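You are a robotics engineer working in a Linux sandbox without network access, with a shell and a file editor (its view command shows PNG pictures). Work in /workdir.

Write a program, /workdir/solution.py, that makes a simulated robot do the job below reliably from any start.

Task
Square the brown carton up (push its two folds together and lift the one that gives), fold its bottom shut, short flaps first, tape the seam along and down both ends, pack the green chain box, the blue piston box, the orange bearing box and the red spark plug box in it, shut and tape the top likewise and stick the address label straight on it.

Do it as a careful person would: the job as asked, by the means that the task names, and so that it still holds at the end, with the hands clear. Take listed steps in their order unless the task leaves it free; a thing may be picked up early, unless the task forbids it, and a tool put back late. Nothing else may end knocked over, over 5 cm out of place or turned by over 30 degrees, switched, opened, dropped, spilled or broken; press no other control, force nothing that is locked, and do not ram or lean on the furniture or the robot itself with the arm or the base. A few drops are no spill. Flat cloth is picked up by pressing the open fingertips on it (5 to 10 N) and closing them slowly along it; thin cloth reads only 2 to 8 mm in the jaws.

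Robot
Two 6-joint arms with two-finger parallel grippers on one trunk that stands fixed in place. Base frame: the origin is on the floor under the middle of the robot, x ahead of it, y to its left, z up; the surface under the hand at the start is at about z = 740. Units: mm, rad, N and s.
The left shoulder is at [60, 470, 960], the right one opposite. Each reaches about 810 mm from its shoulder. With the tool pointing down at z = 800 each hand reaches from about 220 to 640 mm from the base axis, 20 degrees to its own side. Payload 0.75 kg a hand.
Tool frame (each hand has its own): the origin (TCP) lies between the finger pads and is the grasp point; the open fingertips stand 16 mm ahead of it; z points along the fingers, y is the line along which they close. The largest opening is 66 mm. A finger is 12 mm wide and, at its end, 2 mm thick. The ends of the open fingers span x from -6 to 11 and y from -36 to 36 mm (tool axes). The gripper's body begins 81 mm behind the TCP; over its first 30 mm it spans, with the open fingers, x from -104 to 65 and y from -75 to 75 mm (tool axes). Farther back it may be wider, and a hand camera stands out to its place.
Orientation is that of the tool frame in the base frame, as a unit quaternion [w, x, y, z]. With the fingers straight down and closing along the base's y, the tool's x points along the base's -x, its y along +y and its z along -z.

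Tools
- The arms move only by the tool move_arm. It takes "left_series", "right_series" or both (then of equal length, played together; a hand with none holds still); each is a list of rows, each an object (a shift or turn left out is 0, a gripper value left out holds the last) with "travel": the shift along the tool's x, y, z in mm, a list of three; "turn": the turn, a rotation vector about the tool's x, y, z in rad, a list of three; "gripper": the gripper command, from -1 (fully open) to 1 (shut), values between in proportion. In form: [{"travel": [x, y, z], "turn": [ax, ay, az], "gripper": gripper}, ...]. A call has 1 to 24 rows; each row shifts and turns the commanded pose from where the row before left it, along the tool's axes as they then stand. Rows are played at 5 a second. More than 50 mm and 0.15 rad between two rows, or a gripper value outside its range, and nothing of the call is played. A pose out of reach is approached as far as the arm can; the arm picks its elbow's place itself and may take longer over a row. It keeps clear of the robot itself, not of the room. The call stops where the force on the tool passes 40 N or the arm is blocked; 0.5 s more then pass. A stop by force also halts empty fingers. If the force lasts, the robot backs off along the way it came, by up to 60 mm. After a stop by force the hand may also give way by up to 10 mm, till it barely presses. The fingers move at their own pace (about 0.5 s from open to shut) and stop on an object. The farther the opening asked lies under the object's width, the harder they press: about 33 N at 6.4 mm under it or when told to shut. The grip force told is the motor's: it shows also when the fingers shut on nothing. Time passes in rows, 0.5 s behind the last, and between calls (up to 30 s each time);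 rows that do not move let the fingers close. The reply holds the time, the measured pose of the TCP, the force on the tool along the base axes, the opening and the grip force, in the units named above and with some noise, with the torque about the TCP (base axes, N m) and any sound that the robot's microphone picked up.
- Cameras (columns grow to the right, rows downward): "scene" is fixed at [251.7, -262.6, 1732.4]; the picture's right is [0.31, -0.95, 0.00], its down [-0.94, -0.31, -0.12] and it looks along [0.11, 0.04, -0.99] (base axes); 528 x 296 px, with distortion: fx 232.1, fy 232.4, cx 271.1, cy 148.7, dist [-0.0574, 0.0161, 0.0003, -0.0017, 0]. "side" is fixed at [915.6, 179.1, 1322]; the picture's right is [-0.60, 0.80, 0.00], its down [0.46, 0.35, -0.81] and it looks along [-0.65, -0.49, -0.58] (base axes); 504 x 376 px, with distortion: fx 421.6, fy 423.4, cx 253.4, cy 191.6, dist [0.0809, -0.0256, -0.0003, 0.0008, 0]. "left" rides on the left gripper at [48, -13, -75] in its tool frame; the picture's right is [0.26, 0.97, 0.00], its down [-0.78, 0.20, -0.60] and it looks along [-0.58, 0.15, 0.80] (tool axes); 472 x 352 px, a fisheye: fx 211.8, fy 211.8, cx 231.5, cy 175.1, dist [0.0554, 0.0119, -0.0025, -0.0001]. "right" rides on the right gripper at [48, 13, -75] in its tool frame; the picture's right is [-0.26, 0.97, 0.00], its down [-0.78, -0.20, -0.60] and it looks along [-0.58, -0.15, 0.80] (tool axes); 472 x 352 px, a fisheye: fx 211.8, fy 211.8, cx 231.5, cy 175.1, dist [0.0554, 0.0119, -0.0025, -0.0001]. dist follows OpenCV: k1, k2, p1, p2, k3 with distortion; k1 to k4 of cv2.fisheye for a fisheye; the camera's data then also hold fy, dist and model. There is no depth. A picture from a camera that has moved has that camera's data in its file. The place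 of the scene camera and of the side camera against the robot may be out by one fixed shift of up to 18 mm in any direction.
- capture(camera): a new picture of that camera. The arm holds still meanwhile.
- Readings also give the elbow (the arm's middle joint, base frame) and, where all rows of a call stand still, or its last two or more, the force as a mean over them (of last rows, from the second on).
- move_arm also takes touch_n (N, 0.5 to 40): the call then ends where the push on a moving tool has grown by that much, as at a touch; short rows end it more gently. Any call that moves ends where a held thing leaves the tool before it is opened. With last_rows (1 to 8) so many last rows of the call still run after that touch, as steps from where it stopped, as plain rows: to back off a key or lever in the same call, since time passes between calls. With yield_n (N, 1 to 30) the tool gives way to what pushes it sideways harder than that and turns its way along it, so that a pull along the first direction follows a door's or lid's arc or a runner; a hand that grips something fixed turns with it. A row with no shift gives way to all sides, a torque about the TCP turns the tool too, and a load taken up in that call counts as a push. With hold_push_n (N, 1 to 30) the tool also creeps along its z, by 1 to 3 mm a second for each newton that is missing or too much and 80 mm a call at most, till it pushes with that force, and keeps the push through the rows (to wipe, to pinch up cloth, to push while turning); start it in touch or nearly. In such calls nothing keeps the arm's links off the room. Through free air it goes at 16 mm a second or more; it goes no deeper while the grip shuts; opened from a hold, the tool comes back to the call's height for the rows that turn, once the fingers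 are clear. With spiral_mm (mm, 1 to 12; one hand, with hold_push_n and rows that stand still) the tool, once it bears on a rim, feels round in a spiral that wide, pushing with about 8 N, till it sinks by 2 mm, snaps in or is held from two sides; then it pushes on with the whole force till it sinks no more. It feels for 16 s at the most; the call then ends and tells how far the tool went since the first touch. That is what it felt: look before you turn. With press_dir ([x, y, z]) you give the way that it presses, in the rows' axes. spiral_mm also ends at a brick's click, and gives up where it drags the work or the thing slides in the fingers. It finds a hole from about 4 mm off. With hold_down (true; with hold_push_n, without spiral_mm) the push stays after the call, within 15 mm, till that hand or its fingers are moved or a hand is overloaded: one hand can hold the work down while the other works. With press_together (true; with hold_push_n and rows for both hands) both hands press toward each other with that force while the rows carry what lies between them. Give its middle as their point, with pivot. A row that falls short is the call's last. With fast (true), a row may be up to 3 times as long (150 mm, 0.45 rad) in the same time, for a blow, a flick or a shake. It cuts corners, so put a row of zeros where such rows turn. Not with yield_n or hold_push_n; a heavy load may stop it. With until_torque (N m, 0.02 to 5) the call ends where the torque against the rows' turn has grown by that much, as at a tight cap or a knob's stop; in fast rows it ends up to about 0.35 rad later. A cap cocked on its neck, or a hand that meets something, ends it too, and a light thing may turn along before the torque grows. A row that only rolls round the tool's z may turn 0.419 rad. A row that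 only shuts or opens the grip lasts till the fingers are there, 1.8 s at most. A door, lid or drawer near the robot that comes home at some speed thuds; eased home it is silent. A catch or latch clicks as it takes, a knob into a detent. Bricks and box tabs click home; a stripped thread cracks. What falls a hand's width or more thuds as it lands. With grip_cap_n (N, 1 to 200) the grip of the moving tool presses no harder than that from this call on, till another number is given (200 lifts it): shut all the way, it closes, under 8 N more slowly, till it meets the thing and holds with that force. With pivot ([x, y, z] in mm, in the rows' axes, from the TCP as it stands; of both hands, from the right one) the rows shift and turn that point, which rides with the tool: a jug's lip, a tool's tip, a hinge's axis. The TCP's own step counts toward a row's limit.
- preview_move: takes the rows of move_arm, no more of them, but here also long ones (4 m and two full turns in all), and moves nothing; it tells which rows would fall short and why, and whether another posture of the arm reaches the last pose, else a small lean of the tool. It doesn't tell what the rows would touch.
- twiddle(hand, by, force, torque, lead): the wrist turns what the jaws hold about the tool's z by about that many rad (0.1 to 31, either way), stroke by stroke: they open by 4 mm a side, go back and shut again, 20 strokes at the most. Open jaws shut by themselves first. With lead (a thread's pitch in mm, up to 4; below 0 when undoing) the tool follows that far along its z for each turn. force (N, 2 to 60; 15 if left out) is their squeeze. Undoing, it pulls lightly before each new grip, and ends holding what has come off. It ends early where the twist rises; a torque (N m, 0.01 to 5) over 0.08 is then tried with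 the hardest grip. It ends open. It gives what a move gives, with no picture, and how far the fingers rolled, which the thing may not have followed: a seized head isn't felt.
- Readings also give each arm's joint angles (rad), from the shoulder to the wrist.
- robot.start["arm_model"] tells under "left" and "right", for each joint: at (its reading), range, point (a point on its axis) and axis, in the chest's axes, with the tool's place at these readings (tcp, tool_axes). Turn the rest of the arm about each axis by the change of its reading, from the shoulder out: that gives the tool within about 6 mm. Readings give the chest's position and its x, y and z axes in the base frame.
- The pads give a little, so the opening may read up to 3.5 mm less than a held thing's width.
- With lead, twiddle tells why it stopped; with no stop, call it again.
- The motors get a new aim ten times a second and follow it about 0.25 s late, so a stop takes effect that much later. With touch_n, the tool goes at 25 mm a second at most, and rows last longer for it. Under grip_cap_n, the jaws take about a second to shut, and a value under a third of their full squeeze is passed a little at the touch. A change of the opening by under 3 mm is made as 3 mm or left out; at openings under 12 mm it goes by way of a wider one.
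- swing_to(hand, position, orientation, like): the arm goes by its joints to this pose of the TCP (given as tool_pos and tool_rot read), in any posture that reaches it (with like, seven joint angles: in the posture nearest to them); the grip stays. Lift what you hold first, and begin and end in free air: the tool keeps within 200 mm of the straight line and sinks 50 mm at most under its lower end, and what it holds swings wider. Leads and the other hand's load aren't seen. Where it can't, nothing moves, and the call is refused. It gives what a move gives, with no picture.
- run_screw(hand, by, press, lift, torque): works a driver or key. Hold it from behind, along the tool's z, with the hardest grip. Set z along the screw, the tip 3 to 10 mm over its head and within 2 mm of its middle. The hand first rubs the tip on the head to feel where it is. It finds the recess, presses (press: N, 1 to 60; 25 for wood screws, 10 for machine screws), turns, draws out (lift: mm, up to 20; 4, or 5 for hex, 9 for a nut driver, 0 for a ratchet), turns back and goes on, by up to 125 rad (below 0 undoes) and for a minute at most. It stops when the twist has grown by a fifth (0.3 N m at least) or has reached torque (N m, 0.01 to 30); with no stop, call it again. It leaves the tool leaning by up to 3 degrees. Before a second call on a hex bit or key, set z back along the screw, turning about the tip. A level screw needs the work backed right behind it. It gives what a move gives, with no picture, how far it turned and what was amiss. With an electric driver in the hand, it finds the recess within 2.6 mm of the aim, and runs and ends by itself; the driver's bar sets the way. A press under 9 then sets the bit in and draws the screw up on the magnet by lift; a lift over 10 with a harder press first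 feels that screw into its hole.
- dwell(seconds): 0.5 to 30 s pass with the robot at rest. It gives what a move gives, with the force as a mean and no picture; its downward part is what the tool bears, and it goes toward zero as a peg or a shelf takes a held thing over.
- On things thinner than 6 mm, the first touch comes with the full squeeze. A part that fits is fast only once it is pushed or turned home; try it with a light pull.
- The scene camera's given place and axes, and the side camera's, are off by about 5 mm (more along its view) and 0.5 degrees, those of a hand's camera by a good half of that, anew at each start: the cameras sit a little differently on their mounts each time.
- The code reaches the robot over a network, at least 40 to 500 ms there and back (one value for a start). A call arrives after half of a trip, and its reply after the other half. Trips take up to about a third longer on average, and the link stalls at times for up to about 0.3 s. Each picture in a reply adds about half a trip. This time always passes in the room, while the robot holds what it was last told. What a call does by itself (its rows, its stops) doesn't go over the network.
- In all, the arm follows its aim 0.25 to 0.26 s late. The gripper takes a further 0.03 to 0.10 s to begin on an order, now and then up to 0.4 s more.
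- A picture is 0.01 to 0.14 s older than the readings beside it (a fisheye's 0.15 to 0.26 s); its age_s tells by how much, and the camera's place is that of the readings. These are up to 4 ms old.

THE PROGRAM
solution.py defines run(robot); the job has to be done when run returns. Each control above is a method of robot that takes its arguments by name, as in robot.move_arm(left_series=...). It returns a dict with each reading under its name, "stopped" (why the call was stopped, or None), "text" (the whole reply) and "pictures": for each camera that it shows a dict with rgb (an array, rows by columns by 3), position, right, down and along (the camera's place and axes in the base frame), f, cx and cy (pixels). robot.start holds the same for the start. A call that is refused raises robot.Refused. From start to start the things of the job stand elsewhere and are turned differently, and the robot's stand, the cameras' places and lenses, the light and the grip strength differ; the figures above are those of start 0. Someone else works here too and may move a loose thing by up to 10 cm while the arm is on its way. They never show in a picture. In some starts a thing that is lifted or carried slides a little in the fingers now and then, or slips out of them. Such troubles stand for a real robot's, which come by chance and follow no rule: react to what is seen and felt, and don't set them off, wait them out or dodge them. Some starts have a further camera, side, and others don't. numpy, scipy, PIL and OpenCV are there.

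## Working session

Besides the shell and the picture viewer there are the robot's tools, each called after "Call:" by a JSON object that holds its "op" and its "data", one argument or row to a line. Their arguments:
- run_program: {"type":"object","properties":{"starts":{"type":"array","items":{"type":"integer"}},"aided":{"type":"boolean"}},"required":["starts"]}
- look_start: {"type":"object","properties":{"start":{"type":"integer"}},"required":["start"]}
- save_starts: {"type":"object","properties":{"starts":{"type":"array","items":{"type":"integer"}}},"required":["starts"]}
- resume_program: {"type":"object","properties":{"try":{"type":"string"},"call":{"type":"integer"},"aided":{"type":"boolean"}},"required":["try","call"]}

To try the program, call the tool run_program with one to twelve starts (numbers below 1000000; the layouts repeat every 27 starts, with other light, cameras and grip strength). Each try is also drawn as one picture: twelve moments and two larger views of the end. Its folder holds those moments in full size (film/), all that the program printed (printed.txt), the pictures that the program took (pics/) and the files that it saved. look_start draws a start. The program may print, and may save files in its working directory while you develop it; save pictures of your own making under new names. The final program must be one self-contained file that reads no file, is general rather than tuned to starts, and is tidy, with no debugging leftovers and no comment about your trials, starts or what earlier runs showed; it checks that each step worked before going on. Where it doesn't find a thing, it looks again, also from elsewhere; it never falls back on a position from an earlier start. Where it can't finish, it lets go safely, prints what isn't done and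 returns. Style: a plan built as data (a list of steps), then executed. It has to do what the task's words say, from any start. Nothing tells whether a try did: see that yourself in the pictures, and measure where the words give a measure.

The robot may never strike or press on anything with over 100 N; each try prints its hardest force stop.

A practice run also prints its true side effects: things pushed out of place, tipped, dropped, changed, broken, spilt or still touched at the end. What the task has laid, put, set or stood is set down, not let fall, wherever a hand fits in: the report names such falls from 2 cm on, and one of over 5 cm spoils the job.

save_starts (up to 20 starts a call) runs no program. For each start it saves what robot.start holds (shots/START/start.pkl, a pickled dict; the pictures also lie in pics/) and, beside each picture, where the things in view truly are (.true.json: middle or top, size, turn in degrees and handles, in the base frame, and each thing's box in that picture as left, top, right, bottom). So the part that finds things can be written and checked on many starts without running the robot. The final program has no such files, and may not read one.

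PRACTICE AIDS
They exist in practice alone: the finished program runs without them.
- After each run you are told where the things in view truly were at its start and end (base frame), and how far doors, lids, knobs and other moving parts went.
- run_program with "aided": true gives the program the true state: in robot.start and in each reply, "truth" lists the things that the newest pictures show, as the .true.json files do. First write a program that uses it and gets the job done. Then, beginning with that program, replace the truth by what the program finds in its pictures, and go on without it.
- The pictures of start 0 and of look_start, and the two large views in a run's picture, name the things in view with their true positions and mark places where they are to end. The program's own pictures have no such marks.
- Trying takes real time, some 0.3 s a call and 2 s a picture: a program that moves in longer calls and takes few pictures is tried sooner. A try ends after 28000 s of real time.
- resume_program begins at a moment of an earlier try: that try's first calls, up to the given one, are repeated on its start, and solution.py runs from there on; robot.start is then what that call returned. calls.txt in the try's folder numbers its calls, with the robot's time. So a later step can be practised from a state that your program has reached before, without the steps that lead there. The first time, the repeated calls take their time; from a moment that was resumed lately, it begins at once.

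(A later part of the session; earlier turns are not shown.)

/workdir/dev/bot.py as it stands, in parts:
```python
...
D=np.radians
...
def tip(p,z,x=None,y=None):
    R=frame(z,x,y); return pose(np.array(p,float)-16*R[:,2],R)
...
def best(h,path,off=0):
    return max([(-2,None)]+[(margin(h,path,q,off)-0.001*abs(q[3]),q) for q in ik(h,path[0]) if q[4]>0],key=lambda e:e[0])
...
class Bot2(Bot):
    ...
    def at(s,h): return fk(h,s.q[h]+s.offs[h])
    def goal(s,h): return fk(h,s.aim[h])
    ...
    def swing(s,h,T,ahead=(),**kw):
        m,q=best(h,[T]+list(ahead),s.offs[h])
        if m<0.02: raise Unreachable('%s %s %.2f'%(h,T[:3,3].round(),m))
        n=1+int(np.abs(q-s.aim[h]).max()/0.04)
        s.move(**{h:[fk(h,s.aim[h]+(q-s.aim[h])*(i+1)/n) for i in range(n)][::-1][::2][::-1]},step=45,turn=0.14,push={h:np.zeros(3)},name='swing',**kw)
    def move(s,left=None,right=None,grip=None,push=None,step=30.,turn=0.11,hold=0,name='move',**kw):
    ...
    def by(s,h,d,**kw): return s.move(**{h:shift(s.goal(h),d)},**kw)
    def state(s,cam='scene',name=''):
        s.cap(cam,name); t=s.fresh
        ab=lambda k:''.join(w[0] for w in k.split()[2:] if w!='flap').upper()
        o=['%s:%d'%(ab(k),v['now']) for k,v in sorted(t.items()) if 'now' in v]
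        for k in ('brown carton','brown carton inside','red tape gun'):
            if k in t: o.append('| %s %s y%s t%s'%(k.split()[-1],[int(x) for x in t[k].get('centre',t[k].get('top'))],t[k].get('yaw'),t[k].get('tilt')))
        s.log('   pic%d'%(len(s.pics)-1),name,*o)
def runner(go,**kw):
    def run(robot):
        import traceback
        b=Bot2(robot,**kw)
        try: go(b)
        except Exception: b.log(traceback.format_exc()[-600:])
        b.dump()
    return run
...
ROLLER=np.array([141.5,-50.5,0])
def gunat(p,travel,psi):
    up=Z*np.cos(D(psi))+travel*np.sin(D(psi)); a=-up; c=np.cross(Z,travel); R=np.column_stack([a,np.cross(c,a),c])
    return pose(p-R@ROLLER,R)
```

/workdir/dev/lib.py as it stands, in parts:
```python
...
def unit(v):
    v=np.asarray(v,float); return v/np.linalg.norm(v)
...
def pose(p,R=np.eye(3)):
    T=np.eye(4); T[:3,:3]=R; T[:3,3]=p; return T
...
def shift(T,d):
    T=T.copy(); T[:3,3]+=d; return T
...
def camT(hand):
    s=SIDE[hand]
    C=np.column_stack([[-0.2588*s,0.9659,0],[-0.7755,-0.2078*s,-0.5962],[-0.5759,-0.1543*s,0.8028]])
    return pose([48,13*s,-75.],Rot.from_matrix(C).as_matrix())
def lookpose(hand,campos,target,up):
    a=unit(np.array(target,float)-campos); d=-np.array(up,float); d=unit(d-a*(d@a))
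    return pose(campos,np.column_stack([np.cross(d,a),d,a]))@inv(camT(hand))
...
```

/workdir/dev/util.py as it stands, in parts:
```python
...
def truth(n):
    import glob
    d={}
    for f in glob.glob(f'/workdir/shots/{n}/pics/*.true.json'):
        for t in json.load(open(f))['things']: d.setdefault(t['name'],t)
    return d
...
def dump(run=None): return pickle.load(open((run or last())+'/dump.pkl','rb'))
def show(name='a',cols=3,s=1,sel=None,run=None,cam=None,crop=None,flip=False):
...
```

View /workdir/v/a.png

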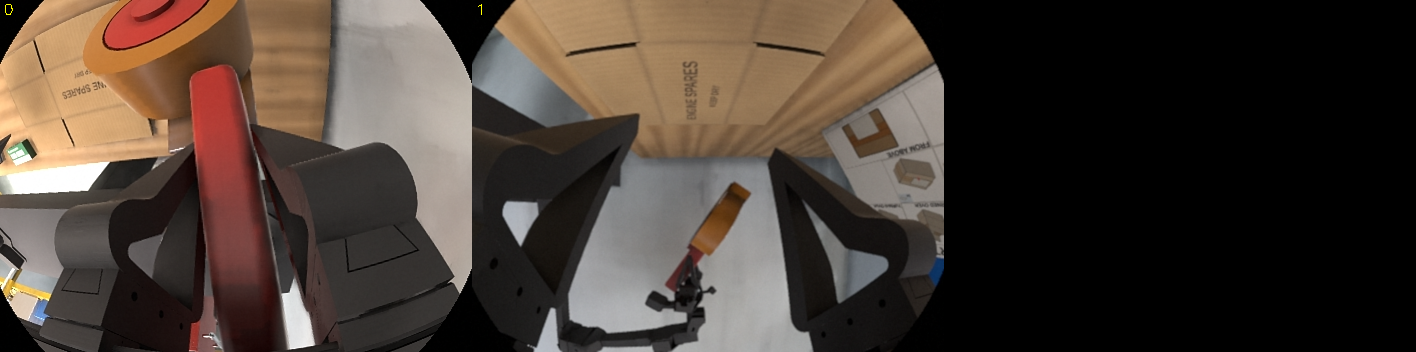

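```bash
cd /workdir; cat > solution.py <<'E'
import sys; sys.path.insert(0,'/workdir/dev')
from bot import *
def go(b):
    b.cap('left'); t=b.fresh['red tape gun']
    H=inv(pose(t['centre'],rz(D(t['yaw']))@ry(D(t['tilt']))))@b.at('right'); b.log(H.round(2)); b.mem['H']=H
    b.mem['loadright']=(3.5,(inv(H)@[20,-5,0,1])[:3],(inv(H)@np.r_[ROLLER,1])[:3])
    L=b.at('left')@camT('left'); b.log(L.round(2))
    for name,(p,tr,psi) in dict(a=([430,-70,850],[-1,0,0],0),b=([430,-70,850],[1,0,0],0),c=([430,-70,850],[-.7,-.7,0],20),d=([430,-70,850],[-.7,.7,0],0),e=([430,-70,850],[0,-1,0],40),f=([430,-70,850],[0,1,0],0)).items():
        T=gunat(np.array(p),unit(tr),psi)@H
        b.log(name,best('right',[T],b.offs['right']))
run=runner(go,start=19,resume=('027_start19',9))
E
cd dev; python3 - <<'E'
from bot import *
np.set_printoptions(suppress=True,precision=2,linewidth=200)
H=np.array([[.58,0,.81,-60.8],[-.03,-1,.02,-19.7],[.81,-.03,-.58,-.7],[0,0,0,1]]); H[:3,:3]=Rot.from_matrix(H[:3,:3]).as_matrix()
for ang in range(0,360,45):
  tr=np.array([np.cos(D(ang)),np.sin(D(ang)),0])
  for psi in (-20,0,30,60):
    T=gunat(np.array([430,-150,860]),tr,psi)@H
    print(ang,psi,T[:3,3],T[:3,2],ik('right',T))
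E
```

```text
0 -20 [ 331.87 -150.7  1039.57] [ 0.26 -0.58 -0.77] [array([ 1.1 ,  0.46,  1.13, -0.56,  1.96,  2.71])]
0 0 [ 399.2 -150.7 1062.3] [-0.02 -0.58 -0.81] []
0 30 [ 504.48 -150.7  1050.6 ] [-0.42 -0.58 -0.69] []
0 60 [ 589.8  -150.7   987.82] [-0.71 -0.58 -0.39] []
45 -20 [ 361.1  -219.89 1039.57] [ 0.6  -0.23 -0.77] [array([ 1.02, -0.02,  1.81, -0.71,  1.28,  2.14]), array([ 1.02, -0.02,  1.81,  2.43, -1.28, -1.  ])]
45 0 [ 408.72 -172.27 1062.3 ] [ 0.4  -0.42 -0.81] [array([ 0.96,  0.38,  1.16, -0.61,  1.71,  1.72]), array([ 0.96,  0.38,  1.16,  2.53, -1.71, -1.42])]
45 30 [ 483.16  -97.83 1050.6 ] [ 0.11 -0.71 -0.69] []
45 60 [543.49 -37.5  987.82] [-0.09 -0.92 -0.39] []
90 -20 [ 430.7  -248.13 1039.57] [ 0.58  0.26 -0.77] [array([ 0.59, -0.15,  1.96, -0.18,  0.65,  0.84]), array([ 0.59, -0.15,  1.96,  2.97, -0.65, -2.3 ])]
90 0 [ 430.7 -180.8 1062.3] [ 0.58 -0.02 -0.81] [array([ 0.86,  0.1 ,  1.56, -0.53,  1.11,  1.04]), array([ 0.86,  0.1 ,  1.56,  2.61, -1.11, -2.1 ])]
90 30 [ 430.7   -75.52 1050.6 ] [ 0.58 -0.42 -0.69] [array([ 1.08,  0.74,  0.67, -0.82,  1.78,  0.78]), array([ 1.08,  0.74,  0.67,  2.33, -1.78, -2.36])]
90 60 [430.7    9.8  987.82] [ 0.58 -0.71 -0.39] []
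135 -20 [ 499.89 -218.9  1039.57] [ 0.23  0.6  -0.77] [array([ 0.32,  0.2 ,  1.53,  0.62,  1.02, -0.54]), array([ 0.32,  0.2 ,  1.53, -2.53, -1.02,  2.6 ])]
135 0 [ 452.27 -171.28 1062.3 ] [ 0.42  0.4  -0.81] [array([ 0.62,  0.06,  1.61,  0.1 ,  0.85, -0.18]), array([ 0.62,  0.06,  1.61, -3.04, -0.85,  2.97])]
135 30 [ 377.83  -96.84 1050.6 ] [ 0.71  0.11 -0.69] [array([ 1.11,  0.13,  1.64, -0.78,  0.99,  0.5 ]), array([ 1.11,  0.13,  1.64,  2.37, -0.99, -2.64])]
135 60 [317.5  -36.51 987.82] [ 0.92 -0.09 -0.39] [array([ 1.41,  0.47,  1.56, -1.23,  1.34,  0.76]), array([ 1.41,  0.47,  1.56,  1.91, -1.34, -2.38])]
180 -20 [ 528.13 -149.3  1039.57] [-0.26  0.58 -0.77] [array([ 0.37,  0.96,  0.24,  0.73,  1.88, -0.79])]
180 0 [ 460.8 -149.3 1062.3] [ 0.02  0.58 -0.81] [array([ 0.48,  0.3 ,  1.28,  0.56,  1.27, -1.15]), array([ 0.48,  0.3 ,  1.28, -2.58, -1.27,  1.99])]
180 30 [ 355.52 -149.3  1050.6 ] [ 0.42  0.58 -0.69] [array([ 0.77, -0.19,  2.01,  0.25,  0.53, -1.1 ]), array([ 0.77, -0.19,  2.01, -2.89, -0.53,  2.04])]
180 60 [ 270.2  -149.3   987.82] [ 0.71  0.58 -0.39] [array([ 1.25, -0.23,  2.53, -2.  ,  0.58,  1.09]), array([ 1.25, -0.23,  2.53,  1.14, -0.58, -2.05])]
225 -20 [ 498.9   -80.11 1039.57] [-0.6   0.23 -0.77] []
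225 0 [ 451.28 -127.73 1062.3 ] [-0.4   0.42 -0.81] [array([ 0.5 ,  0.76,  0.51,  0.66,  1.96, -1.59])]
225 30 [ 376.84 -202.17 1050.6 ] [-0.11  0.71 -0.69] [array([ 0.35,  0.03,  1.77,  0.83,  1.27, -2.37]), array([ 0.35,  0.03,  1.77, -2.31, -1.27,  0.77])]
225 60 [ 316.51 -262.5   987.82] [ 0.09  0.92 -0.39] [array([ 0.1 , -0.15,  2.45,  1.39,  1.16,  2.84]), array([ 0.1 , -0.15,  2.45, -1.75, -1.16, -0.3 ])]
270 -20 [ 429.3   -51.87 1039.57] [-0.58 -0.26 -0.77] []
270 0 [ 429.3 -119.2 1062.3] [-0.58  0.02 -0.81] []
270 30 [ 429.3  -224.48 1050.6 ] [-0.58  0.42 -0.69] [array([ 0.32,  0.57,  0.97,  0.71,  2.03, -2.78])]
270 60 [ 429.3  -309.8   987.82] [-0.58  0.71 -0.39] [array([0.04, 0.56, 1.41, 0.91, 1.94, 2.83])]
315 -20 [ 360.11  -81.1  1039.57] [-0.23 -0.6  -0.77] []
315 0 [ 407.73 -128.72 1062.3 ] [-0.42 -0.4  -0.81] []
315 30 [ 482.17 -203.16 1050.6 ] [-0.71 -0.11 -0.69] []
315 60 [ 542.5  -263.49  987.82] [-0.92  0.09 -0.39] []
```

```bash
cd /workdir; cat > solution.py <<'E'
import sys; sys.path.insert(0,'/workdir/dev')
from bot import *
def go(b):
    b.cap('left'); t=b.fresh['red tape gun']
    H=inv(pose(t['centre'],rz(D(t['yaw']))@ry(D(t['tilt']))))@b.at('right'); b.log(H.round(2)); b.mem['H']=H
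    b.mem['loadright']=(3.5,(inv(H)@[20,-5,0,1])[:3],(inv(H)@np.r_[ROLLER,1])[:3])
    b.swing('left',lookpose('left',[400,10,900],[410,-230,880],Z))
    L=b.at('left')@camT('left'); b.log(L.round(2))
    p=(L@[0,-45,85,1])[:3]
    for ang,psi in ((180,0),(135,0),(90,0),(135,50),(180,50),(225,20)):
        tr=np.array([np.cos(D(ang)),np.sin(D(ang)),0])
        try:
            b.swing('right',gunat(p-Y*50,tr,psi)@H); b.move(right=gunat(p,tr,psi)@H,hold=2); b.cap('left','%d %d'%(ang,psi)); b.move(right=gunat(p-Y*50,tr,psi)@H)
        except Unreachable as e: b.log(e)
run=runner(go,start=19,resume=('027_start19',9))
E
cd dev; python3 - <<'E'
from bot import *
np.set_printoptions(suppress=True,precision=2,linewidth=200)
T=lookpose('left',[400,10,900],[410,-230,880],Z); print(T, ik('left',T))
T=lookpose('left',[400,10,900],[410,-230,880],-Z); print(T, ik('left',T))
E
```

```text
[[ -0.28  -0.96   0.04 403.61]
 [  0.5   -0.18  -0.85 -79.88]
 [  0.82  -0.22   0.53 897.32]
 [  0.     0.     0.     1.  ]] [array([0.85, 1.21, 1.18, 2.57, 1.5 , 0.19]), array([ 0.85,  1.21,  1.18, -0.57, -1.5 , -2.95])]
[[  0.23   0.97   0.03 403.85]
 [  0.65  -0.13  -0.75 -79.07]
 [ -0.73   0.19  -0.66 887.77]
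 [  0.     0.     0.     1.  ]] [array([ 0.87,  0.75,  1.24,  0.89,  0.63, -1.52]), array([ 0.87,  0.75,  1.24, -2.25, -0.63,  1.62])]
```

```bash
cd /workdir; cat > solution.py <<'E'
import sys; sys.path.insert(0,'/workdir/dev')
from bot import *
def go(b):
    b.cap('left'); t=b.fresh['red tape gun']
    H=inv(pose(t['centre'],rz(D(t['yaw']))@ry(D(t['tilt']))))@b.at('right'); b.log(H.round(2)); b.mem['H']=H
    b.mem['loadright']=(3.5,(inv(H)@[20,-5,0,1])[:3],(inv(H)@np.r_[ROLLER,1])[:3])
    tr=unit([-.87,.5,0]); p=np.array([460,-250,753+12.])
    T=lambda s,h,psi:gunat(p+tr*s+Z*h,tr,psi)@H
    def look(name):
        b.cap('left',name); t=b.fresh.get('red tape gun'); E=b.at('right')@inv(H)
        if t: b.log('   gun',name,np.array(t['centre'])-E[:3,3],np.array(t['handles'][0])-(E@[-93.4,-18,0,1])[:3],t['yaw'],t['tilt'],b.M['right'],[(k,b.fresh[k]) for k in b.fresh if 'tape' in k and 'gun' not in k])
    b.swing('right',T(0,100,30),[T(0,0,30)])
    for psi,s0,s1,f in ((30,0,60,10),(60,0,60,6),(0,60,0,12),(0,0,60,22),(-20,0,60,12)):
        b.move(right=T(s0,25,psi)); b.move(right=T(s0,0,psi),step=10); b.move(push={'right':-Z*f},hold=3); look('s%d'%psi)
        b.move(right=T(s1,0,psi),step=8,hold=1); look('%d'%psi)
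        b.move(right=T(s1,25,psi),push={'right':Z*0},step=10)
    look('end')
run=runner(go,start=19,resume=('027_start19',9))
E
```

```text
(no output)
```

Call:
{"op": "resume_program", "data": {
  "try": "027_start19",
  "call": 9,
  "aided": true
}}

```text
start 19: the program ran to its end; ended at 93 s after 39 calls; force stops 0; side effects: tape gun is still touched; picture: runs/028_start19/film.png
truly, at the start (base frame, mm): brown carton middle [405.0, -80.0, 742.0], turned -90.0 degrees; green chain box middle [299.0, 87.0, 751.0], turned -84.0 degrees; brown carton inside top [360.0, -80.0, 813.0], turned -90.0 degrees; blue piston box middle [319.0, 219.0, 761.0], turned 156.0 degrees; orange bearing box middle [482.0, 279.0, 750.0], turned -90.0 degrees; red spark plug box middle [361.0, 304.0, 752.0], turned 171.0 degrees; address label middle [550.0, 220.0, 815.0], turned -90.0 degrees; brown carton left bottom flap middle [323.0, -50.0, 748.0], turned to 0.0 degrees (shut 90.0, open 0.0); brown carton front bottom flap middle [319.0, -80.0, 742.0], turned to 0.0 degrees (shut 90.0, open 0.0); brown carton left wall middle [405.0, -50.0, 748.0], turned to 2.0 degrees (shut 90.0, open 0.0); brown carton back bottom flap middle [319.0, -220.0, 751.0], turned to 0.0 degrees (shut 90.0, open 0.0); brown carton left top flap middle [487.0, -50.0, 748.0], turned to 0.0 degrees (shut 90.0, open 0.0); brown carton back wall middle [405.0, -220.0, 751.0], turned to 178.0 degrees (shut 90.0, open 0.0); brown carton front top flap middle [491.0, -80.0, 742.0], turned to 0.0 degrees (shut 90.0, open 0.0); brown carton back top flap middle [491.0, -220.0, 751.0], turned to 0.0 degrees (shut 90.0, open 0.0); label feeder middle [576.0, 220.0, 777.0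], turned -90.0 degrees
truly, at the end (base frame, mm): brown carton middle [405.0, -80.0, 742.0], turned -90.0 degrees; green chain box middle [299.0, 87.0, 751.0], turned -84.0 degrees; brown carton inside top [360.0, -80.0, 814.0], turned -90.0 degrees; blue piston box middle [319.0, 219.0, 761.0], turned 156.0 degrees; orange bearing box middle [482.0, 279.0, 750.0], turned -90.0 degrees; red spark plug box middle [361.0, 304.0, 752.0], turned 171.0 degrees; address label middle [550.0, 220.0, 815.0], turned -90.0 degrees; red tape gun middle [483.0, -264.0, 906.0], turned 142.0 degrees; brown carton left wall middle [405.0, -50.0, 748.0], turned to 2.0 degrees (shut 90.0, open 0.0); brown carton left top flap middle [487.0, -50.0, 748.0], turned to 0.0 degrees (shut 90.0, open 0.0); brown carton left bottom flap middle [323.0, -50.0, 748.0], turned to 0.0 degrees (shut 90.0, open 0.0); brown carton front top flap middle [491.0, -80.0, 742.0], turned to -0.0 degrees (shut 90.0, open 0.0); brown carton front bottom flap middle [319.0, -80.0, 742.0], turned to -0.0 degrees (shut 90.0, open 0.0); brown carton back wall middle [405.0, -220.0, 751.0], turned to 178.0 degrees (shut 90.0, open 0.0); brown carton back top flap middle [491.0, -220.0, 750.0], turned to 0.1 degrees (shut 90.0, open 0.0); brown carton back bottom flap middle [319.0, -220.0, 751.0], turned to 0.0 degrees (shut 90.0, open 0.0)
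truly, parts that move: brown carton left bottom flap turns from 90 (shut) to 0 (open) degrees: 0 at the start, 0 to 0 on the way, 0 at the end; brown carton front bottom flap turns from 90 (shut) to 0 (open) degrees: 0 at the start, 0 to 0 on the way, -0 at the end; brown carton left wall turns from 90 (shut) to 0 (open) degrees: 2 at the start, 2 to 2 on the way, 2 at the end; brown carton back bottom flap turns from 90 (shut) to 0 (open) degrees: 0 at the start, 0 to 0 on the way, 0 at the end; brown carton left top flap turns from 90 (shut) to 0 (open) degrees: 0 at the start, 0 to 0 on the way, 0 at the end; brown carton back wall turns from 90 (shut) to 0 (open) degrees: 178 at the start, 178 to 178 on the way, 178 at the end; brown carton front top flap turns from 90 (shut) to 0 (open) degrees: 0 at the start, 0 to 0 on the way, -0 at the end; brown carton back top flap turns from 90 (shut) to 0 (open) degrees: 0 at the start, 0 to 0.1 on the way, 0.1 at the end
```

```bash
cd /workdir; dev/s 60 "cols=4,flip=True,crop=(120,40,340,230),s=1.8"
```

```text
/workdir/runs/028_start19
[[ 5.800e-01  0.000e+00  8.100e-01 -6.053e+01]
 [-3.000e-02 -1.000e+00  2.000e-02 -1.978e+01]
 [ 8.100e-01 -3.000e-02 -5.800e-01 -4.300e-01]
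 [ 0.000e+00  0.000e+00  0.000e+00  1.000e+00]]
#11 33s/42 swing R tip [ 436 -338 1021] e[-1 -1  6] F[ 8  3 -4] w21.9
#12 36s/48 swing R tip [ 406 -208 1055] e[-1  0 10] F[ 8  8 -2] w21.9
#13 38s/50 move R tip [ 406 -207  979] e[ 0  1 10] F[2 0 2] w21.9
#14 40s/53 move R tip [ 406 -204  952] e[-1  3  8] F[1 1 1] w21.9
#15 42s/56 move R tip [ 406 -206  947] e[0 2 3] F[0 0 5] w21.9
   gun s30 [-8.44 -3.39 -5.25] [-6.2  -2.08 -4.52] -29.0 91 [-0.04 -0.18 -0.07] []
#17 45s/64 move R tip [ 355 -179  948] e[ 1 -1  4] F[7 5 0] w21.9
   gun 30 [-6.87 -4.34 -5.41] [-5.73 -2.61 -5.52] -30.0 91 [ 0.01 -0.15  0.14] []
#19 48s/70 move R tip [ 356 -176  977] e[1 2 8] F[ 1  1 -9] w21.9
#20 50s/73 move R tip [ 339 -167  918] e[2 1 6] F[1 0 1] w21.9
#21 51s/76 move R tip [ 339 -165  895] e[3 3 8] F[2 1 3] w21.9
#22 53s/80 move R tip [ 338 -165  891] e[1 2 4] F[2 2 3] w21.9
   gun s60 [-1.93 -7.01 -7.02] [-0.56 -6.39 -5.63] -30.0 92 [-0.11  0.03  0.19] []
#24 56s/87 move R tip [ 286 -135  892] e[1 3 5] F[ 1 -7  1] w21.9
   gun 60 [ 0.17 -7.86 -6.73] [ 1.07 -6.66 -5.89] -30.0 92 [0.07 0.04 0.2 ] []
#26 59s/93 move R tip [ 285 -135  919] e[1 3 8] F[  2  -1 -12] w21.9
#27 62s/98 move R tip [ 441 -227  987] e[1 0 7] F[-9 -4 -6] w21.9
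#28 63s/101 move R tip [ 440 -226  962] e[0 1 8] F[1 1 2] w21.9
#29 65s/105 move R tip [ 440 -227  959] e[0 0 5] F[1 1 8] w21.9
   gun s0 [-9.01 -2.89 -7.57] [-7.57 -2.5  -7.95] 106.0 91 [0.24 0.25 0.13] []
#31 68s/112 move R tip [ 490 -255  955] e[-1  2  1] F[-9 -1  1] w22.5
   gun 0 [-11.59   0.75  -8.07] [-6.18 -4.82 -7.79] 136.0 91 [ 0.31  0.33 -0.19] []
#33 71s/118 move R tip [ 492 -256  986] e[0 1 7] F[  0   0 -11] w22.2
#34 72s/119 move R tip [ 492 -257  986] e[0 0 7] F[  1   1 -12] w22.2
#35 74s/122 move R tip [ 493 -256  962] e[1 1 8] F[1 2 1] w22.2
#36 76s/124 move R tip [ 494 -262  953] e[ 2 -5 -1] F[-2 -1 14] w22.8
   gun s0 [-13.46   2.05  -7.93] [-5.73 -4.63 -6.59] 135.0 92 [0.14 0.68 0.08] []
#38 79s/132 move R tip [ 440 -230  955] e[ 0 -3  1] F[6 0 9] w22.8
   gun 0 [-12.17   0.27  -8.32] [-5.13 -5.2  -6.69] 134.0 91 [0.28 0.39 0.14] []
#40 81s/137 move R tip [ 439 -223  987] e[-1  4  7] F[  0   0 -12] w22.5
#41 83s/140 move R tip [ 549 -290  967] e[ 3 -2 10] F[-14  -2  -6] w21.9
#42 85s/143 move R tip [ 548 -289  940] e[ 1 -1  8] F[2 0 0] w21.9
#43 87s/146 move R tip [ 548 -290  933] e[ 1 -1  1] F[1 0 5] w21.9
   gun s-20 [-10.88   0.71  -5.77] [-9.2  -1.96 -6.72] 144.0 91 [0.29 0.52 0.08] []
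#45 90s/154 move R tip [ 494 -259  932] e[ 0 -1  0] F[12  1 -1] w21.9
   gun -20 [-11.51   2.21  -5.67] [-9.22 -1.92 -6.61] 145.0 91 [0.16 0.47 0.07] []
#47 92s/160 move R tip [ 495 -256  964] e[1 2 7] F[  1   0 -12] w21.9
   gun end [-10.1    1.08  -6.46] [-9.9  -1.21 -6.44] 142.0 92 [ 0.1  -0.2   0.01] []
00:05:44
```

View /workdir/v/a.png

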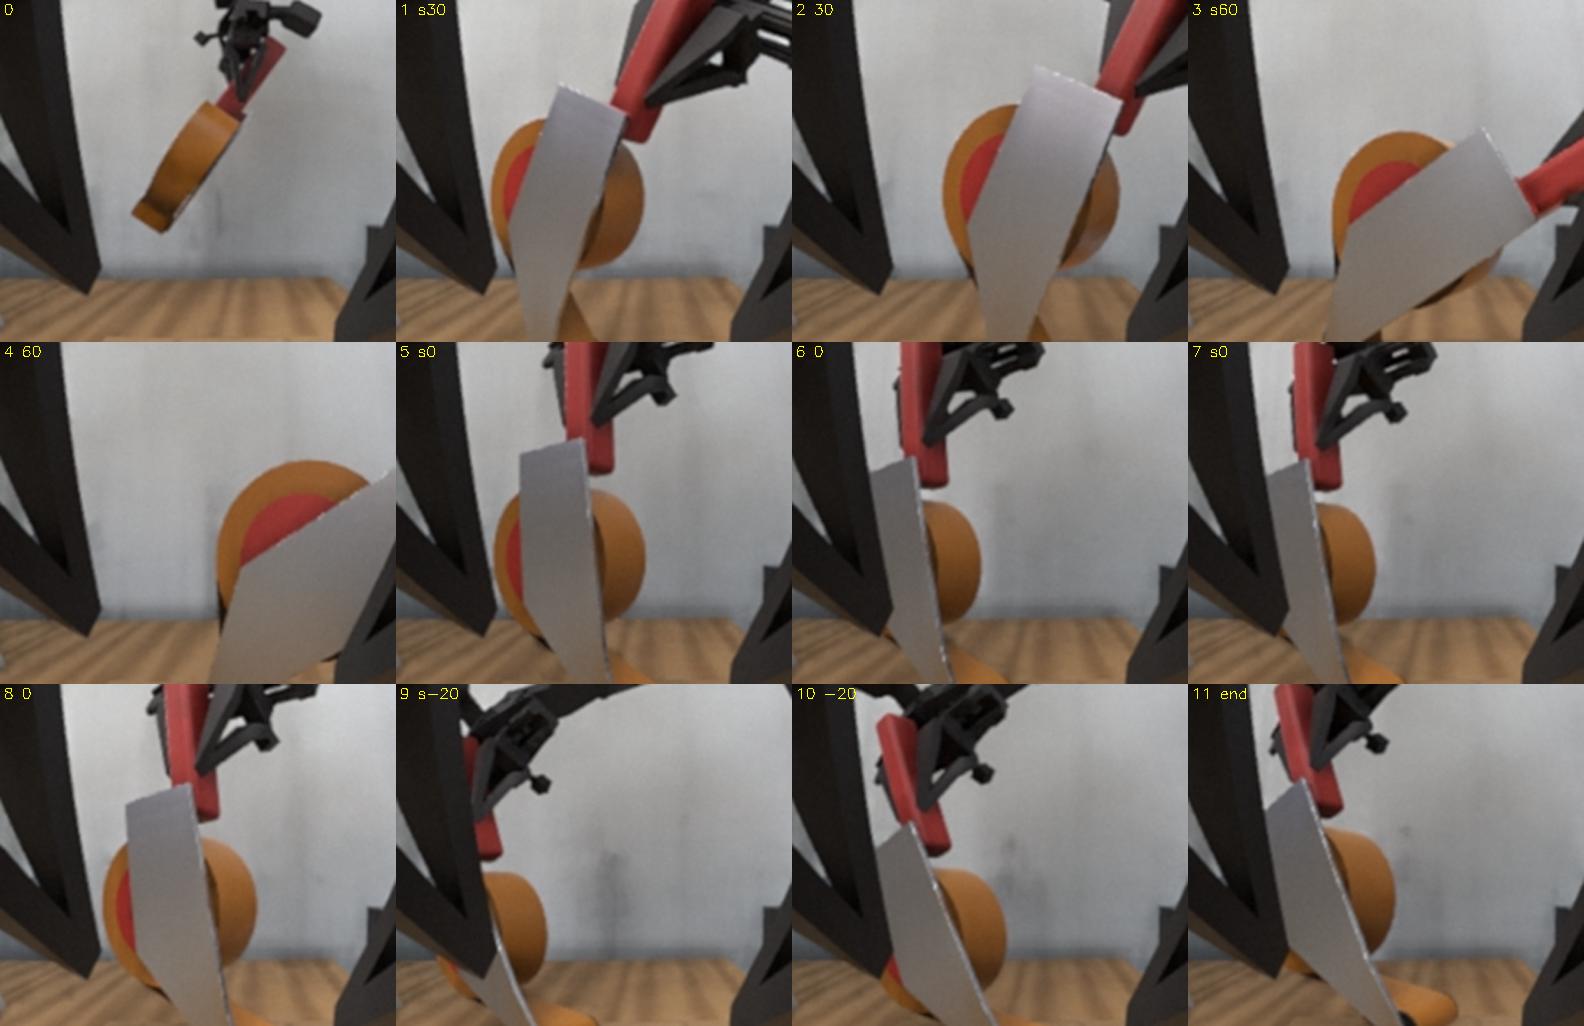

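```bash
cd /workdir; dev/s 1 "cols=4,flip=True,crop=(140,170,340,330),s=1.9,sel=range(1,12)"
```

```text
/workdir/runs/028_start19
   gun end [-10.1    1.08  -6.46] [-9.9  -1.21 -6.44] 142.0 92 [ 0.1  -0.2   0.01] []
00:05:53
```

View /workdir/v/a.png

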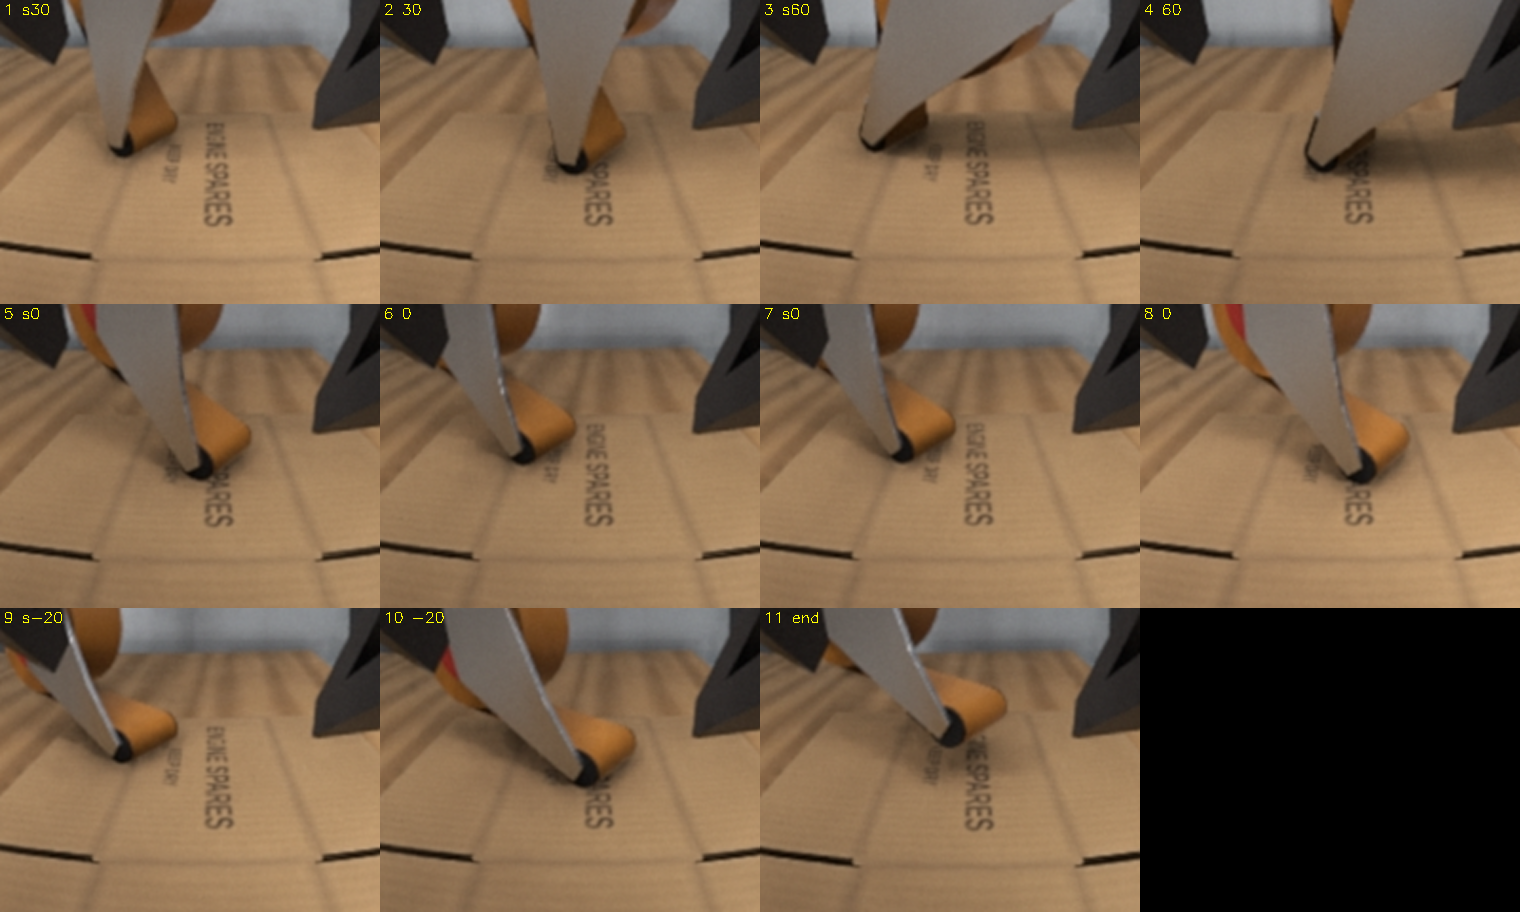

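```bash
cd /workdir; ls runs/021_start19 runs/019_start19; cut -c1-200 runs/021_start19/log.txt; tail -12 runs/019_start19/log.txt | cut -c1-200; cat runs/021_start19/solution.py 2>/dev/null
```

```text
runs/019_start19:
calls.txt
dump.pkl
film
film.png
log.txt
pics
printed.txt
solution.py

runs/021_start19:
calls.txt
dump.pkl
film
film.png
log.txt
pics
printed.txt
solution.py
#64 108s/5 move L tip [317 -34 933] e[ 0 -1  0] F[ 1 -1  6] w32.7
#65 110s/7 move L tip [ 317    7 1014] e[0 1 2] F[ 0  1 -5] w32.7 R tip [ 456 -203 1012] e[-1  2 -1] F[11  5  1] w29.7
#66 113s/11 swing L tip [ 390   43 1025] e[ 1 -1  2] F[-5  4  0] w32.7
#67 117s/15 swing R tip [ 388 -214 1024] e[-1  0  1] F[10  3  2] w29.7
#68 118s/18 move L tip [388  40 962] e[-1  1 -1] F[ 2 -1  4] w65.7 R tip [ 389 -207  962] e[ 0  2 -1] F[1 0 4] w65.7
   pic0  BB:1 BW:99 FB:0 LB:-1 LT:0 LW:80 RB:-1 RT:-1 RW:80 | carton [316, -63, 861] y-91.0 t90 | inside [388, -64, 906] y-91.0 tNone
#70 122s/25 move L tip [396 -14 952] e[7 7 2] F[-8 16  1] w65.7 R tip [ 396 -155  952] e[ 7 -7  1] F[-8 -9  3] w65.7
   pic1  BB:-4 BW:100 FB:-4 LB:37 LT:0 LW:79 RB:36 RT:-1 RW:79 | carton [312, -83, 861] y-81.0 t90 | inside [383, -71, 906] y-81.0 tNone
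#72 125s/30 move L tip [410 -28 935] e[20  8 22] F[-6 16 11] w65.4 R tip [ 403 -139  933] e[13 -5 20] F[ -7 -12  16] w66.0
   pic2  BB:-12 BW:97 FB:-10 LB:62 LT:0 LW:82 RB:66 RT:-1 RW:82 | carton [322, -84, 861] y-82.0 t90 | inside [393, -74, 906] y-82.0 tNone
   pic3  BB:-12 BW:97 FB:-10 LB:63 LT:0 LW:82 RB:67 RT:-1 RW:82 | carton [322, -84, 861] y-82.0 t90 | inside [393, -74, 906] y-82.0 tNone
#75 129s/39 move L tip [388   0 959] e[-1  0 -3] F[ 10 -11   0] w65.7 R tip [ 388 -170  961] e[-1  0  0] F[ 8  6 -1] w65.7
   pic4  BB:-1 BW:94 FB:-1 LB:33 LT:0 LW:85 RB:35 RT:-1 RW:85 | carton [313, -84, 861] y-84.0 t90 | inside [385, -76, 906] y-84.0 tNone
#77 133s/46 move L tip [407 -11 908] e[18  9 13] F[-9 21  3] w65.4 R tip [ 401 -154  907] e[12 -3 12] F[ -8 -15   7] w65.4
   pic5  BB:-2 BW:92 FB:-1 LB:102 LT:0 LW:87 RB:107 RT:-1 RW:87 | carton [325, -84, 861] y-85.0 t90 | inside [397, -78, 906] y-85.0 tNone
#79 136s/52 move L tip [390 -21 950] e[1 0 0] F[ 11 -12  -1] w65.7 R tip [ 388 -148  952] e[-1  0  2] F[9 6 0] w65.7
   pic6  BB:-1 BW:93 FB:-1 LB:54 LT:0 LW:86 RB:62 RT:-1 RW:86 | carton [315, -88, 861] y-85.0 t90 | inside [387, -82, 906] y-85.0 tNone
#81 140s/59 move L tip [412  -3 908] e[22 10 24] F[-10  27   9] w66.0 R tip [ 411 -165  906] e[21 -8 22] F[ -4 -19  10] w65.1
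   pic7  BB:-1 BW:92 FB:-1 LB:101 LT:0 LW:87 RB:118 RT:-1 RW:87 | carton [330, -86, 861] y-86.0 t90 | inside [402, -81, 905] y-86.0 tNone
   pic8  BB:-1 BW:92 FB:-1 LB:101 LT:0 LW:87 RB:118 RT:-1 RW:87 | carton [330, -86, 861] y-86.0 t90 | inside [402, -81, 905] y-86.0 tNone
#84 144s/68 move L tip [392 -21 949] e[ 3  1 -1] F[ 10 -11   1] w65.7 R tip [ 390 -150  951] e[ 1 -1  1] F[ 9  6 -1] w65.7
   pic9  BB:-1 BW:93 FB:-1 LB:58 LT:0 LW:86 RB:71 RT:-1 RW:86 | carton [314, -91, 861] y-85.0 t90 | inside [386, -86, 906] y-85.0 tNone
   pic10  BB:-1 BW:93 FB:-1 LB:58 LT:0 LW:86 RB:71 RT:-1 RW:86 | carton [314, -91, 861] y-85.0 t90 | inside [386, -86, 906] y-85.0 tNone
   pic2  BB:1 BT:0 BW:97 FB:-1 FT:0 LB:-1 LW:82 RB:0 RW:82 | carton [313, -74, 891] y-90.0 t92 | inside [386, -75, 934] y-90.0 tNone
#54 94s/63 move R tip [446 -60 982] e[ 7 -5 -1] F[ -8 -10  -2] w2.4
   pic3  BB:3 BT:0 BW:68 FB:-1 FT:0 LB:-1 LW:111 RB:0 RW:111 | carton [308, -76, 892] y-91.0 t92 | inside [381, -77, 934] y-91.0 tNone
#56 96s/68 move R tip [414 -20 984] e[ 9 -5  1] F[14  9  1] w2.4
   pic4  BB:3 BT:0 BW:48 FB:-1 FT:0 LB:-1 LW:132 RB:0 RW:132 | carton [302, -78, 893] y-91.0 t93 | inside [376, -80, 934] y-91.0 tNone
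#58 100s/75 move R tip [ 457 -126  982] e[ 0 -1 -1] F[12  7  1] w2.4
   pic5  BB:2 BT:0 BW:95 FB:-1 FT:0 LB:-1 LW:84 RB:0 RW:84 | carton [309, -77, 893] y-91.0 t92 | inside [382, -78, 935] y-91.0 tNone
#60 102s/81 move L tip [320 -38 953] e[ 3 -4 20] F[ 1  1 15] w2.7 R tip [ 464 -123  956] e[ 7  1 23] F[ 5  2 19] w2.7
   pic6  BB:1 BT:8 BW:94 FB:0 FT:-4 LB:-1 LW:85 RB:0 RW:85 | carton [318, -78, 861] y-91.0 t90 | inside [390, -79, 906] y-91.0 tNone
#62 105s/87 move R tip [ 458 -128  933] e[ 1 -3  0] F[2 1 6] w29.4
#63 106s/90 move R tip [ 460 -129 1012] e[ 3 -4 -1] F[ 1 -1 -6] w29.7
   pic7  BB:1 BW:95 FB:0 FT:-4 LB:-1 LT:0 LW:85 RB:-1 RW:85 | carton [318, -79, 861] y-91.0 t90 | inside [390, -79, 906] y-91.0 tNone
import sys; sys.path.insert(0,'/workdir/dev')
from bot import *
u=-Y; n=X; c=np.array([389,-85,908.])
def F(s,phi,r=55,t=40,off=5):
    a=D(phi); e=-s*u*np.sin(a)+Z*np.cos(a); m=s*u*np.cos(a)+Z*np.sin(a)
    return tip(c+s*u*99+e*r+m*off,-s*u*np.sin(D(t))-Z*np.cos(D(t)),x=s*u)
def both(*ks): return dict(left=[F(-1,*k) for k in ks],right=[F(1,*k) for k in ks])
def go(b):
    b.move(grip={'left':0},hold=2); b.move(left=shift(b.goal('left'),Z*80+Y*40),right=shift(b.goal('right'),-Y*80))
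    b.swing('left',shift(F(-1,0,55,40,30),Z*60),[F(-1,0),F(-1,141,35,10)]); b.swing('right',shift(F(1,0,55,40,30),Z*60),[F(1,0),F(1,141,35,10)])
    b.move(**both((0,55,40,25)),grip={'left':-1,'right':-1}); b.state()
    b.move(**both((0,),(20,),(45,)),step=8,hold=1); b.state()
    b.move(**both((70,),(90,50,30)),step=8,hold=1); b.state(); b.state('side')
    b.move(**both((60,),(20,)),step=15,hold=1); b.state()
    b.move(**both((60,),(90,45,25),(105,40,20),(120,35,15)),step=10,hold=1); b.state()
    b.move(**both((90,40,20),(45,)),step=15,hold=1); b.state()
    b.move(**both((90,40,20),(120,35,15),(141,35,10)),step=10,hold=1); b.state(); b.state('side')
    b.move(**both((120,35,15),(90,40,20),(45,)),step=15,hold=1); b.state(); b.state('side')
run=runner(go,start=19,resume=('019_start19',63))
```

```bash
cd /workdir/dev; python3 -c "
from util import *
show(run='/workdir/runs/021_start19',cols=3,cam=['side'])
d=dump('/workdir/runs/021_start19')
for k,v in d['pics'][-1]['truth'].items():
    if 'carton' in k: print(k,{a:b for a,b in v.items() if a not in('name','box','moves','shut_open')})
"
```

```text
brown carton {'centre': [314.0, -91.0, 861.0], 'size': [200.0, 101.0, 4.0], 'yaw': -85.0, 'tilt': 90, 'foot_top_z': [811.0, 912.0]}
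brown carton inside {'top': [386.0, -86.0, 906.0], 'size': [188.0, 128.0], 'yaw': -85.0}
brown carton left bottom flap {'centre': [379.0, -19.0, 927.0], 'handles': [[402.0, -41.0, 941.0]], 'axis': [1.0, 0.02, 0.0], 'pivot': [378.0, 12.0, 908.0], 'now': 58.2}
brown carton right bottom flap {'centre': [393.0, -158.0, 920.0], 'handles': [[370.0, -132.0, 929.0]], 'axis': [-1.0, -0.02, 0.0], 'pivot': [394.0, -191.0, 908.0], 'now': 71.1}
brown carton front bottom flap {'centre': [313.0, -92.0, 948.0], 'handles': [[310.0, -59.0, 975.0]], 'axis': [-0.08, 1.0, 0.0], 'pivot': [314.0, -91.0, 912.0], 'now': -1.4}
brown carton back bottom flap {'centre': [459.0, -88.0, 948.0], 'handles': [[462.0, -120.0, 975.0]], 'axis': [0.08, -1.0, 0.0], 'pivot': [458.0, -88.0, 912.0], 'now': -1.5}
brown carton left wall {'centre': [378.0, 12.0, 861.0], 'axis': [0.0, 0.0, 1.0], 'pivot': [448.0, 12.0, 861.0], 'now': 86.7}
brown carton right wall {'centre': [394.0, -191.0, 861.0], 'axis': [0.0, 0.0, 1.0], 'pivot': [324.0, -191.0, 861.0], 'now': 86.7}
brown carton back wall {'centre': [458.0, -88.0, 861.0], 'axis': [0.0, 0.0, 1.0], 'pivot': [464.0, -188.0, 861.0], 'now': 93.3}
brown carton left top flap {'centre': [378.0, 12.0, 779.0], 'handles': [[378.0, 12.0, 752.0]], 'axis': [-1.0, -0.02, 0.0], 'pivot': [378.0, 12.0, 815.0], 'now': -0.5}
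brown carton right top flap {'centre': [394.0, -192.0, 779.0], 'handles': [[394.0, -193.0, 752.0]], 'axis': [1.0, 0.02, 0.0], 'pivot': [394.0, -191.0, 815.0], 'now': -1.3}
```

View /workdir/v/a.png

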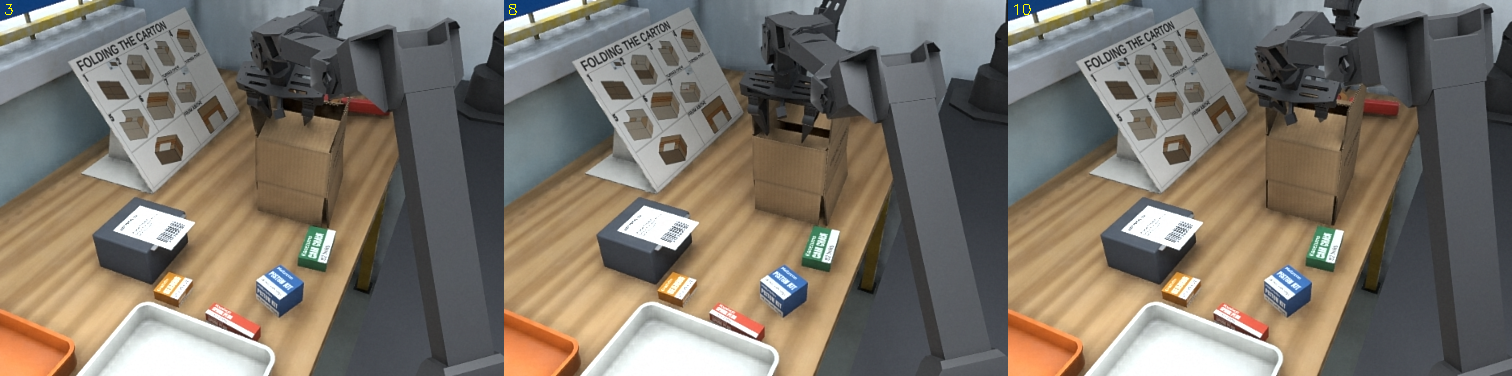

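```bash
cd /workdir; cat >> dev/bot.py <<'E'
def about(c,R): return pose(c,R)@pose(-np.asarray(c,float))
def rim(b,near=150):
    t=b.truth['brown carton inside']; yaw=t['yaw']
    if np.cos(D(yaw-near))<0: yaw+=180
    return pose([t['top'][0],t['top'][1],908],rz(D(yaw)))
E
cat > solution.py <<'E'
import sys; sys.path.insert(0,'/workdir/dev')
from bot import *
def go(b):
    c=np.array([390,-79,0.]); T=b.goal('left')
    b.move(left=[shift(T,Z*35)]+[shift(about(c,rz(D(61*k)))@T,Z*35+k*np.array([10,-31,0])) for k in np.linspace(.2,1,5)],push={'left':Z*0},step=15,hold=1); b.state()
    b.by('left',-Z*17,step=8,hold=1); b.state()
    b.move(grip={'left':0},hold=2); T=b.goal('left'); b.by('left',-T[:3,2]*60+Z*30); b.state()
    K=rim(b)
    def F(s,d,h,tl):
        return K@tip([s*(97-d),0,h],[-s*np.sin(D(tl)),0,-np.cos(D(tl))],x=[-s,0,0])
    def both(*ks): return dict(left=[F(1,d,h,tl) for d,h,tl,tr in ks],right=[F(-1,d,h,tr) for d,h,tl,tr in ks])
    ks=[(-35,110,25,5),(-35,45,25,5),(0,45,25,5),(30,35,20,5),(30,0,15,0),(30,-22,15,0)]
    W=both(*ks)
    for h in W: b.swing(h,W[h][0],W[h][1:],grip={h:1})
    b.move(**both(*ks[1:4]),step=10,hold=1); b.state()
    b.move(**both(*ks[4:]),push={h:-Z*10 for h in SIDE},step=8,hold=1); b.state(); b.state('side')
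    b.move(**both(ks[4],(20,110,20,0)),push={h:-Z*0 for h in SIDE},step=15,hold=1); b.state(); b.state('side')
run=runner(go,start=19,resume=('019_start19',63))
E
```

```text
(no output)
```

Call:
{"op": "resume_program", "data": {
  "try": "019_start19",
  "call": 63,
  "aided": true
}}

```text
start 19: the program ran to its end; ended at 107 s after 0 calls; force stops 0; side effects: carton front bottom is still touched; picture: runs/029_start19/film.png
truly, at the start (base frame, mm): brown carton middle [405.0, -80.0, 742.0], turned -90.0 degrees; green chain box middle [299.0, 87.0, 751.0], turned -84.0 degrees; brown carton inside top [360.0, -80.0, 813.0], turned -90.0 degrees; blue piston box middle [319.0, 219.0, 761.0], turned 156.0 degrees; orange bearing box middle [482.0, 279.0, 750.0], turned -90.0 degrees; red spark plug box middle [361.0, 304.0, 752.0], turned 171.0 degrees; address label middle [550.0, 220.0, 815.0], turned -90.0 degrees; brown carton left bottom flap middle [323.0, -50.0, 748.0], turned to 0.0 degrees (shut 90.0, open 0.0); brown carton front bottom flap middle [319.0, -80.0, 742.0], turned to 0.0 degrees (shut 90.0, open 0.0); brown carton left wall middle [405.0, -50.0, 748.0], turned to 2.0 degrees (shut 90.0, open 0.0); brown carton back bottom flap middle [319.0, -220.0, 751.0], turned to 0.0 degrees (shut 90.0, open 0.0); brown carton left top flap middle [487.0, -50.0, 748.0], turned to 0.0 degrees (shut 90.0, open 0.0); brown carton back wall middle [405.0, -220.0, 751.0], turned to 178.0 degrees (shut 90.0, open 0.0); brown carton front top flap middle [491.0, -80.0, 742.0], turned to 0.0 degrees (shut 90.0, open 0.0); brown carton back top flap middle [491.0, -220.0, 751.0], turned to 0.0 degrees (shut 90.0, open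 0.0); label feeder middle [576.0, 220.0, 777.0], turned -90.0 degrees
truly, at the end (base frame, mm): brown carton middle [318.0, -79.0, 861.0], turned -91.0 degrees; green chain box middle [299.0, 87.0, 751.0], turned -84.0 degrees; brown carton inside top [390.0, -79.0, 906.0], turned -91.0 degrees; blue piston box middle [319.0, 219.0, 761.0], turned 156.0 degrees; orange bearing box middle [482.0, 279.0, 750.0], turned -90.0 degrees; red spark plug box middle [361.0, 304.0, 752.0], turned 171.0 degrees; address label middle [550.0, 220.0, 815.0], turned -90.0 degrees; brown carton front bottom flap middle [318.0, -79.0, 948.0], turned to -0.1 degrees (shut 90.0, open 0.0); brown carton left bottom flap middle [391.0, 17.0, 944.0], turned to -1.4 degrees (shut 90.0, open 0.0); brown carton back bottom flap middle [460.0, -92.0, 948.0], turned to 1.2 degrees (shut 90.0, open 0.0); brown carton right bottom flap middle [388.0, -188.0, 944.0], turned to -1.4 degrees (shut 90.0, open 0.0); brown carton left wall middle [391.0, 16.0, 861.0], turned to 85.0 degrees (shut 90.0, open 0.0); brown carton back wall middle [461.0, -92.0, 861.0], turned to 95.0 degrees (shut 90.0, open 0.0); brown carton right wall middle [388.0, -187.0, 861.0], turned to 85.0 degrees (shut 90.0, open 0.0); brown carton front top flap middle [315.0, -79.0, 775.0], turned to -4.6 degrees (shut 90.0, open 0.0); brown carton left top flap middle [391.0, 17.0, 779.0], turned to -0.5 degrees (shut 90.0, open 0.0)
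truly, parts that move: brown carton left bottom flap turns from 90 (shut) to 0 (open) degrees: 0 at the start, -1.4 to 0 on the way, -1.4 at the end; brown carton front bottom flap turns from 90 (shut) to 0 (open) degrees: 0 at the start, -0.1 to 0 on the way, -0.1 at the end; brown carton left wall turns from 90 (shut) to 0 (open) degrees: 2 at the start, 2 to 85 on the way, 85 at the end; brown carton back bottom flap turns from 90 (shut) to 0 (open) degrees: 0 at the start, 0 to 1.2 on the way, 1.2 at the end; brown carton left top flap turns from 90 (shut) to 0 (open) degrees: 0 at the start, -0.5 to 0 on the way, -0.5 at the end; brown carton back wall turns from 90 (shut) to 0 (open) degrees: 178 at the start, 95 to 178 on the way, 95 at the end; brown carton front top flap turns from 90 (shut) to 0 (open) degrees: 0 at the start, -4.6 to 0 on the way, -4.6 at the end; brown carton back top flap turns from 90 (shut) to 0 (open) degrees: 0 at the start, 0 to 0 on the way, 0 at the end
```

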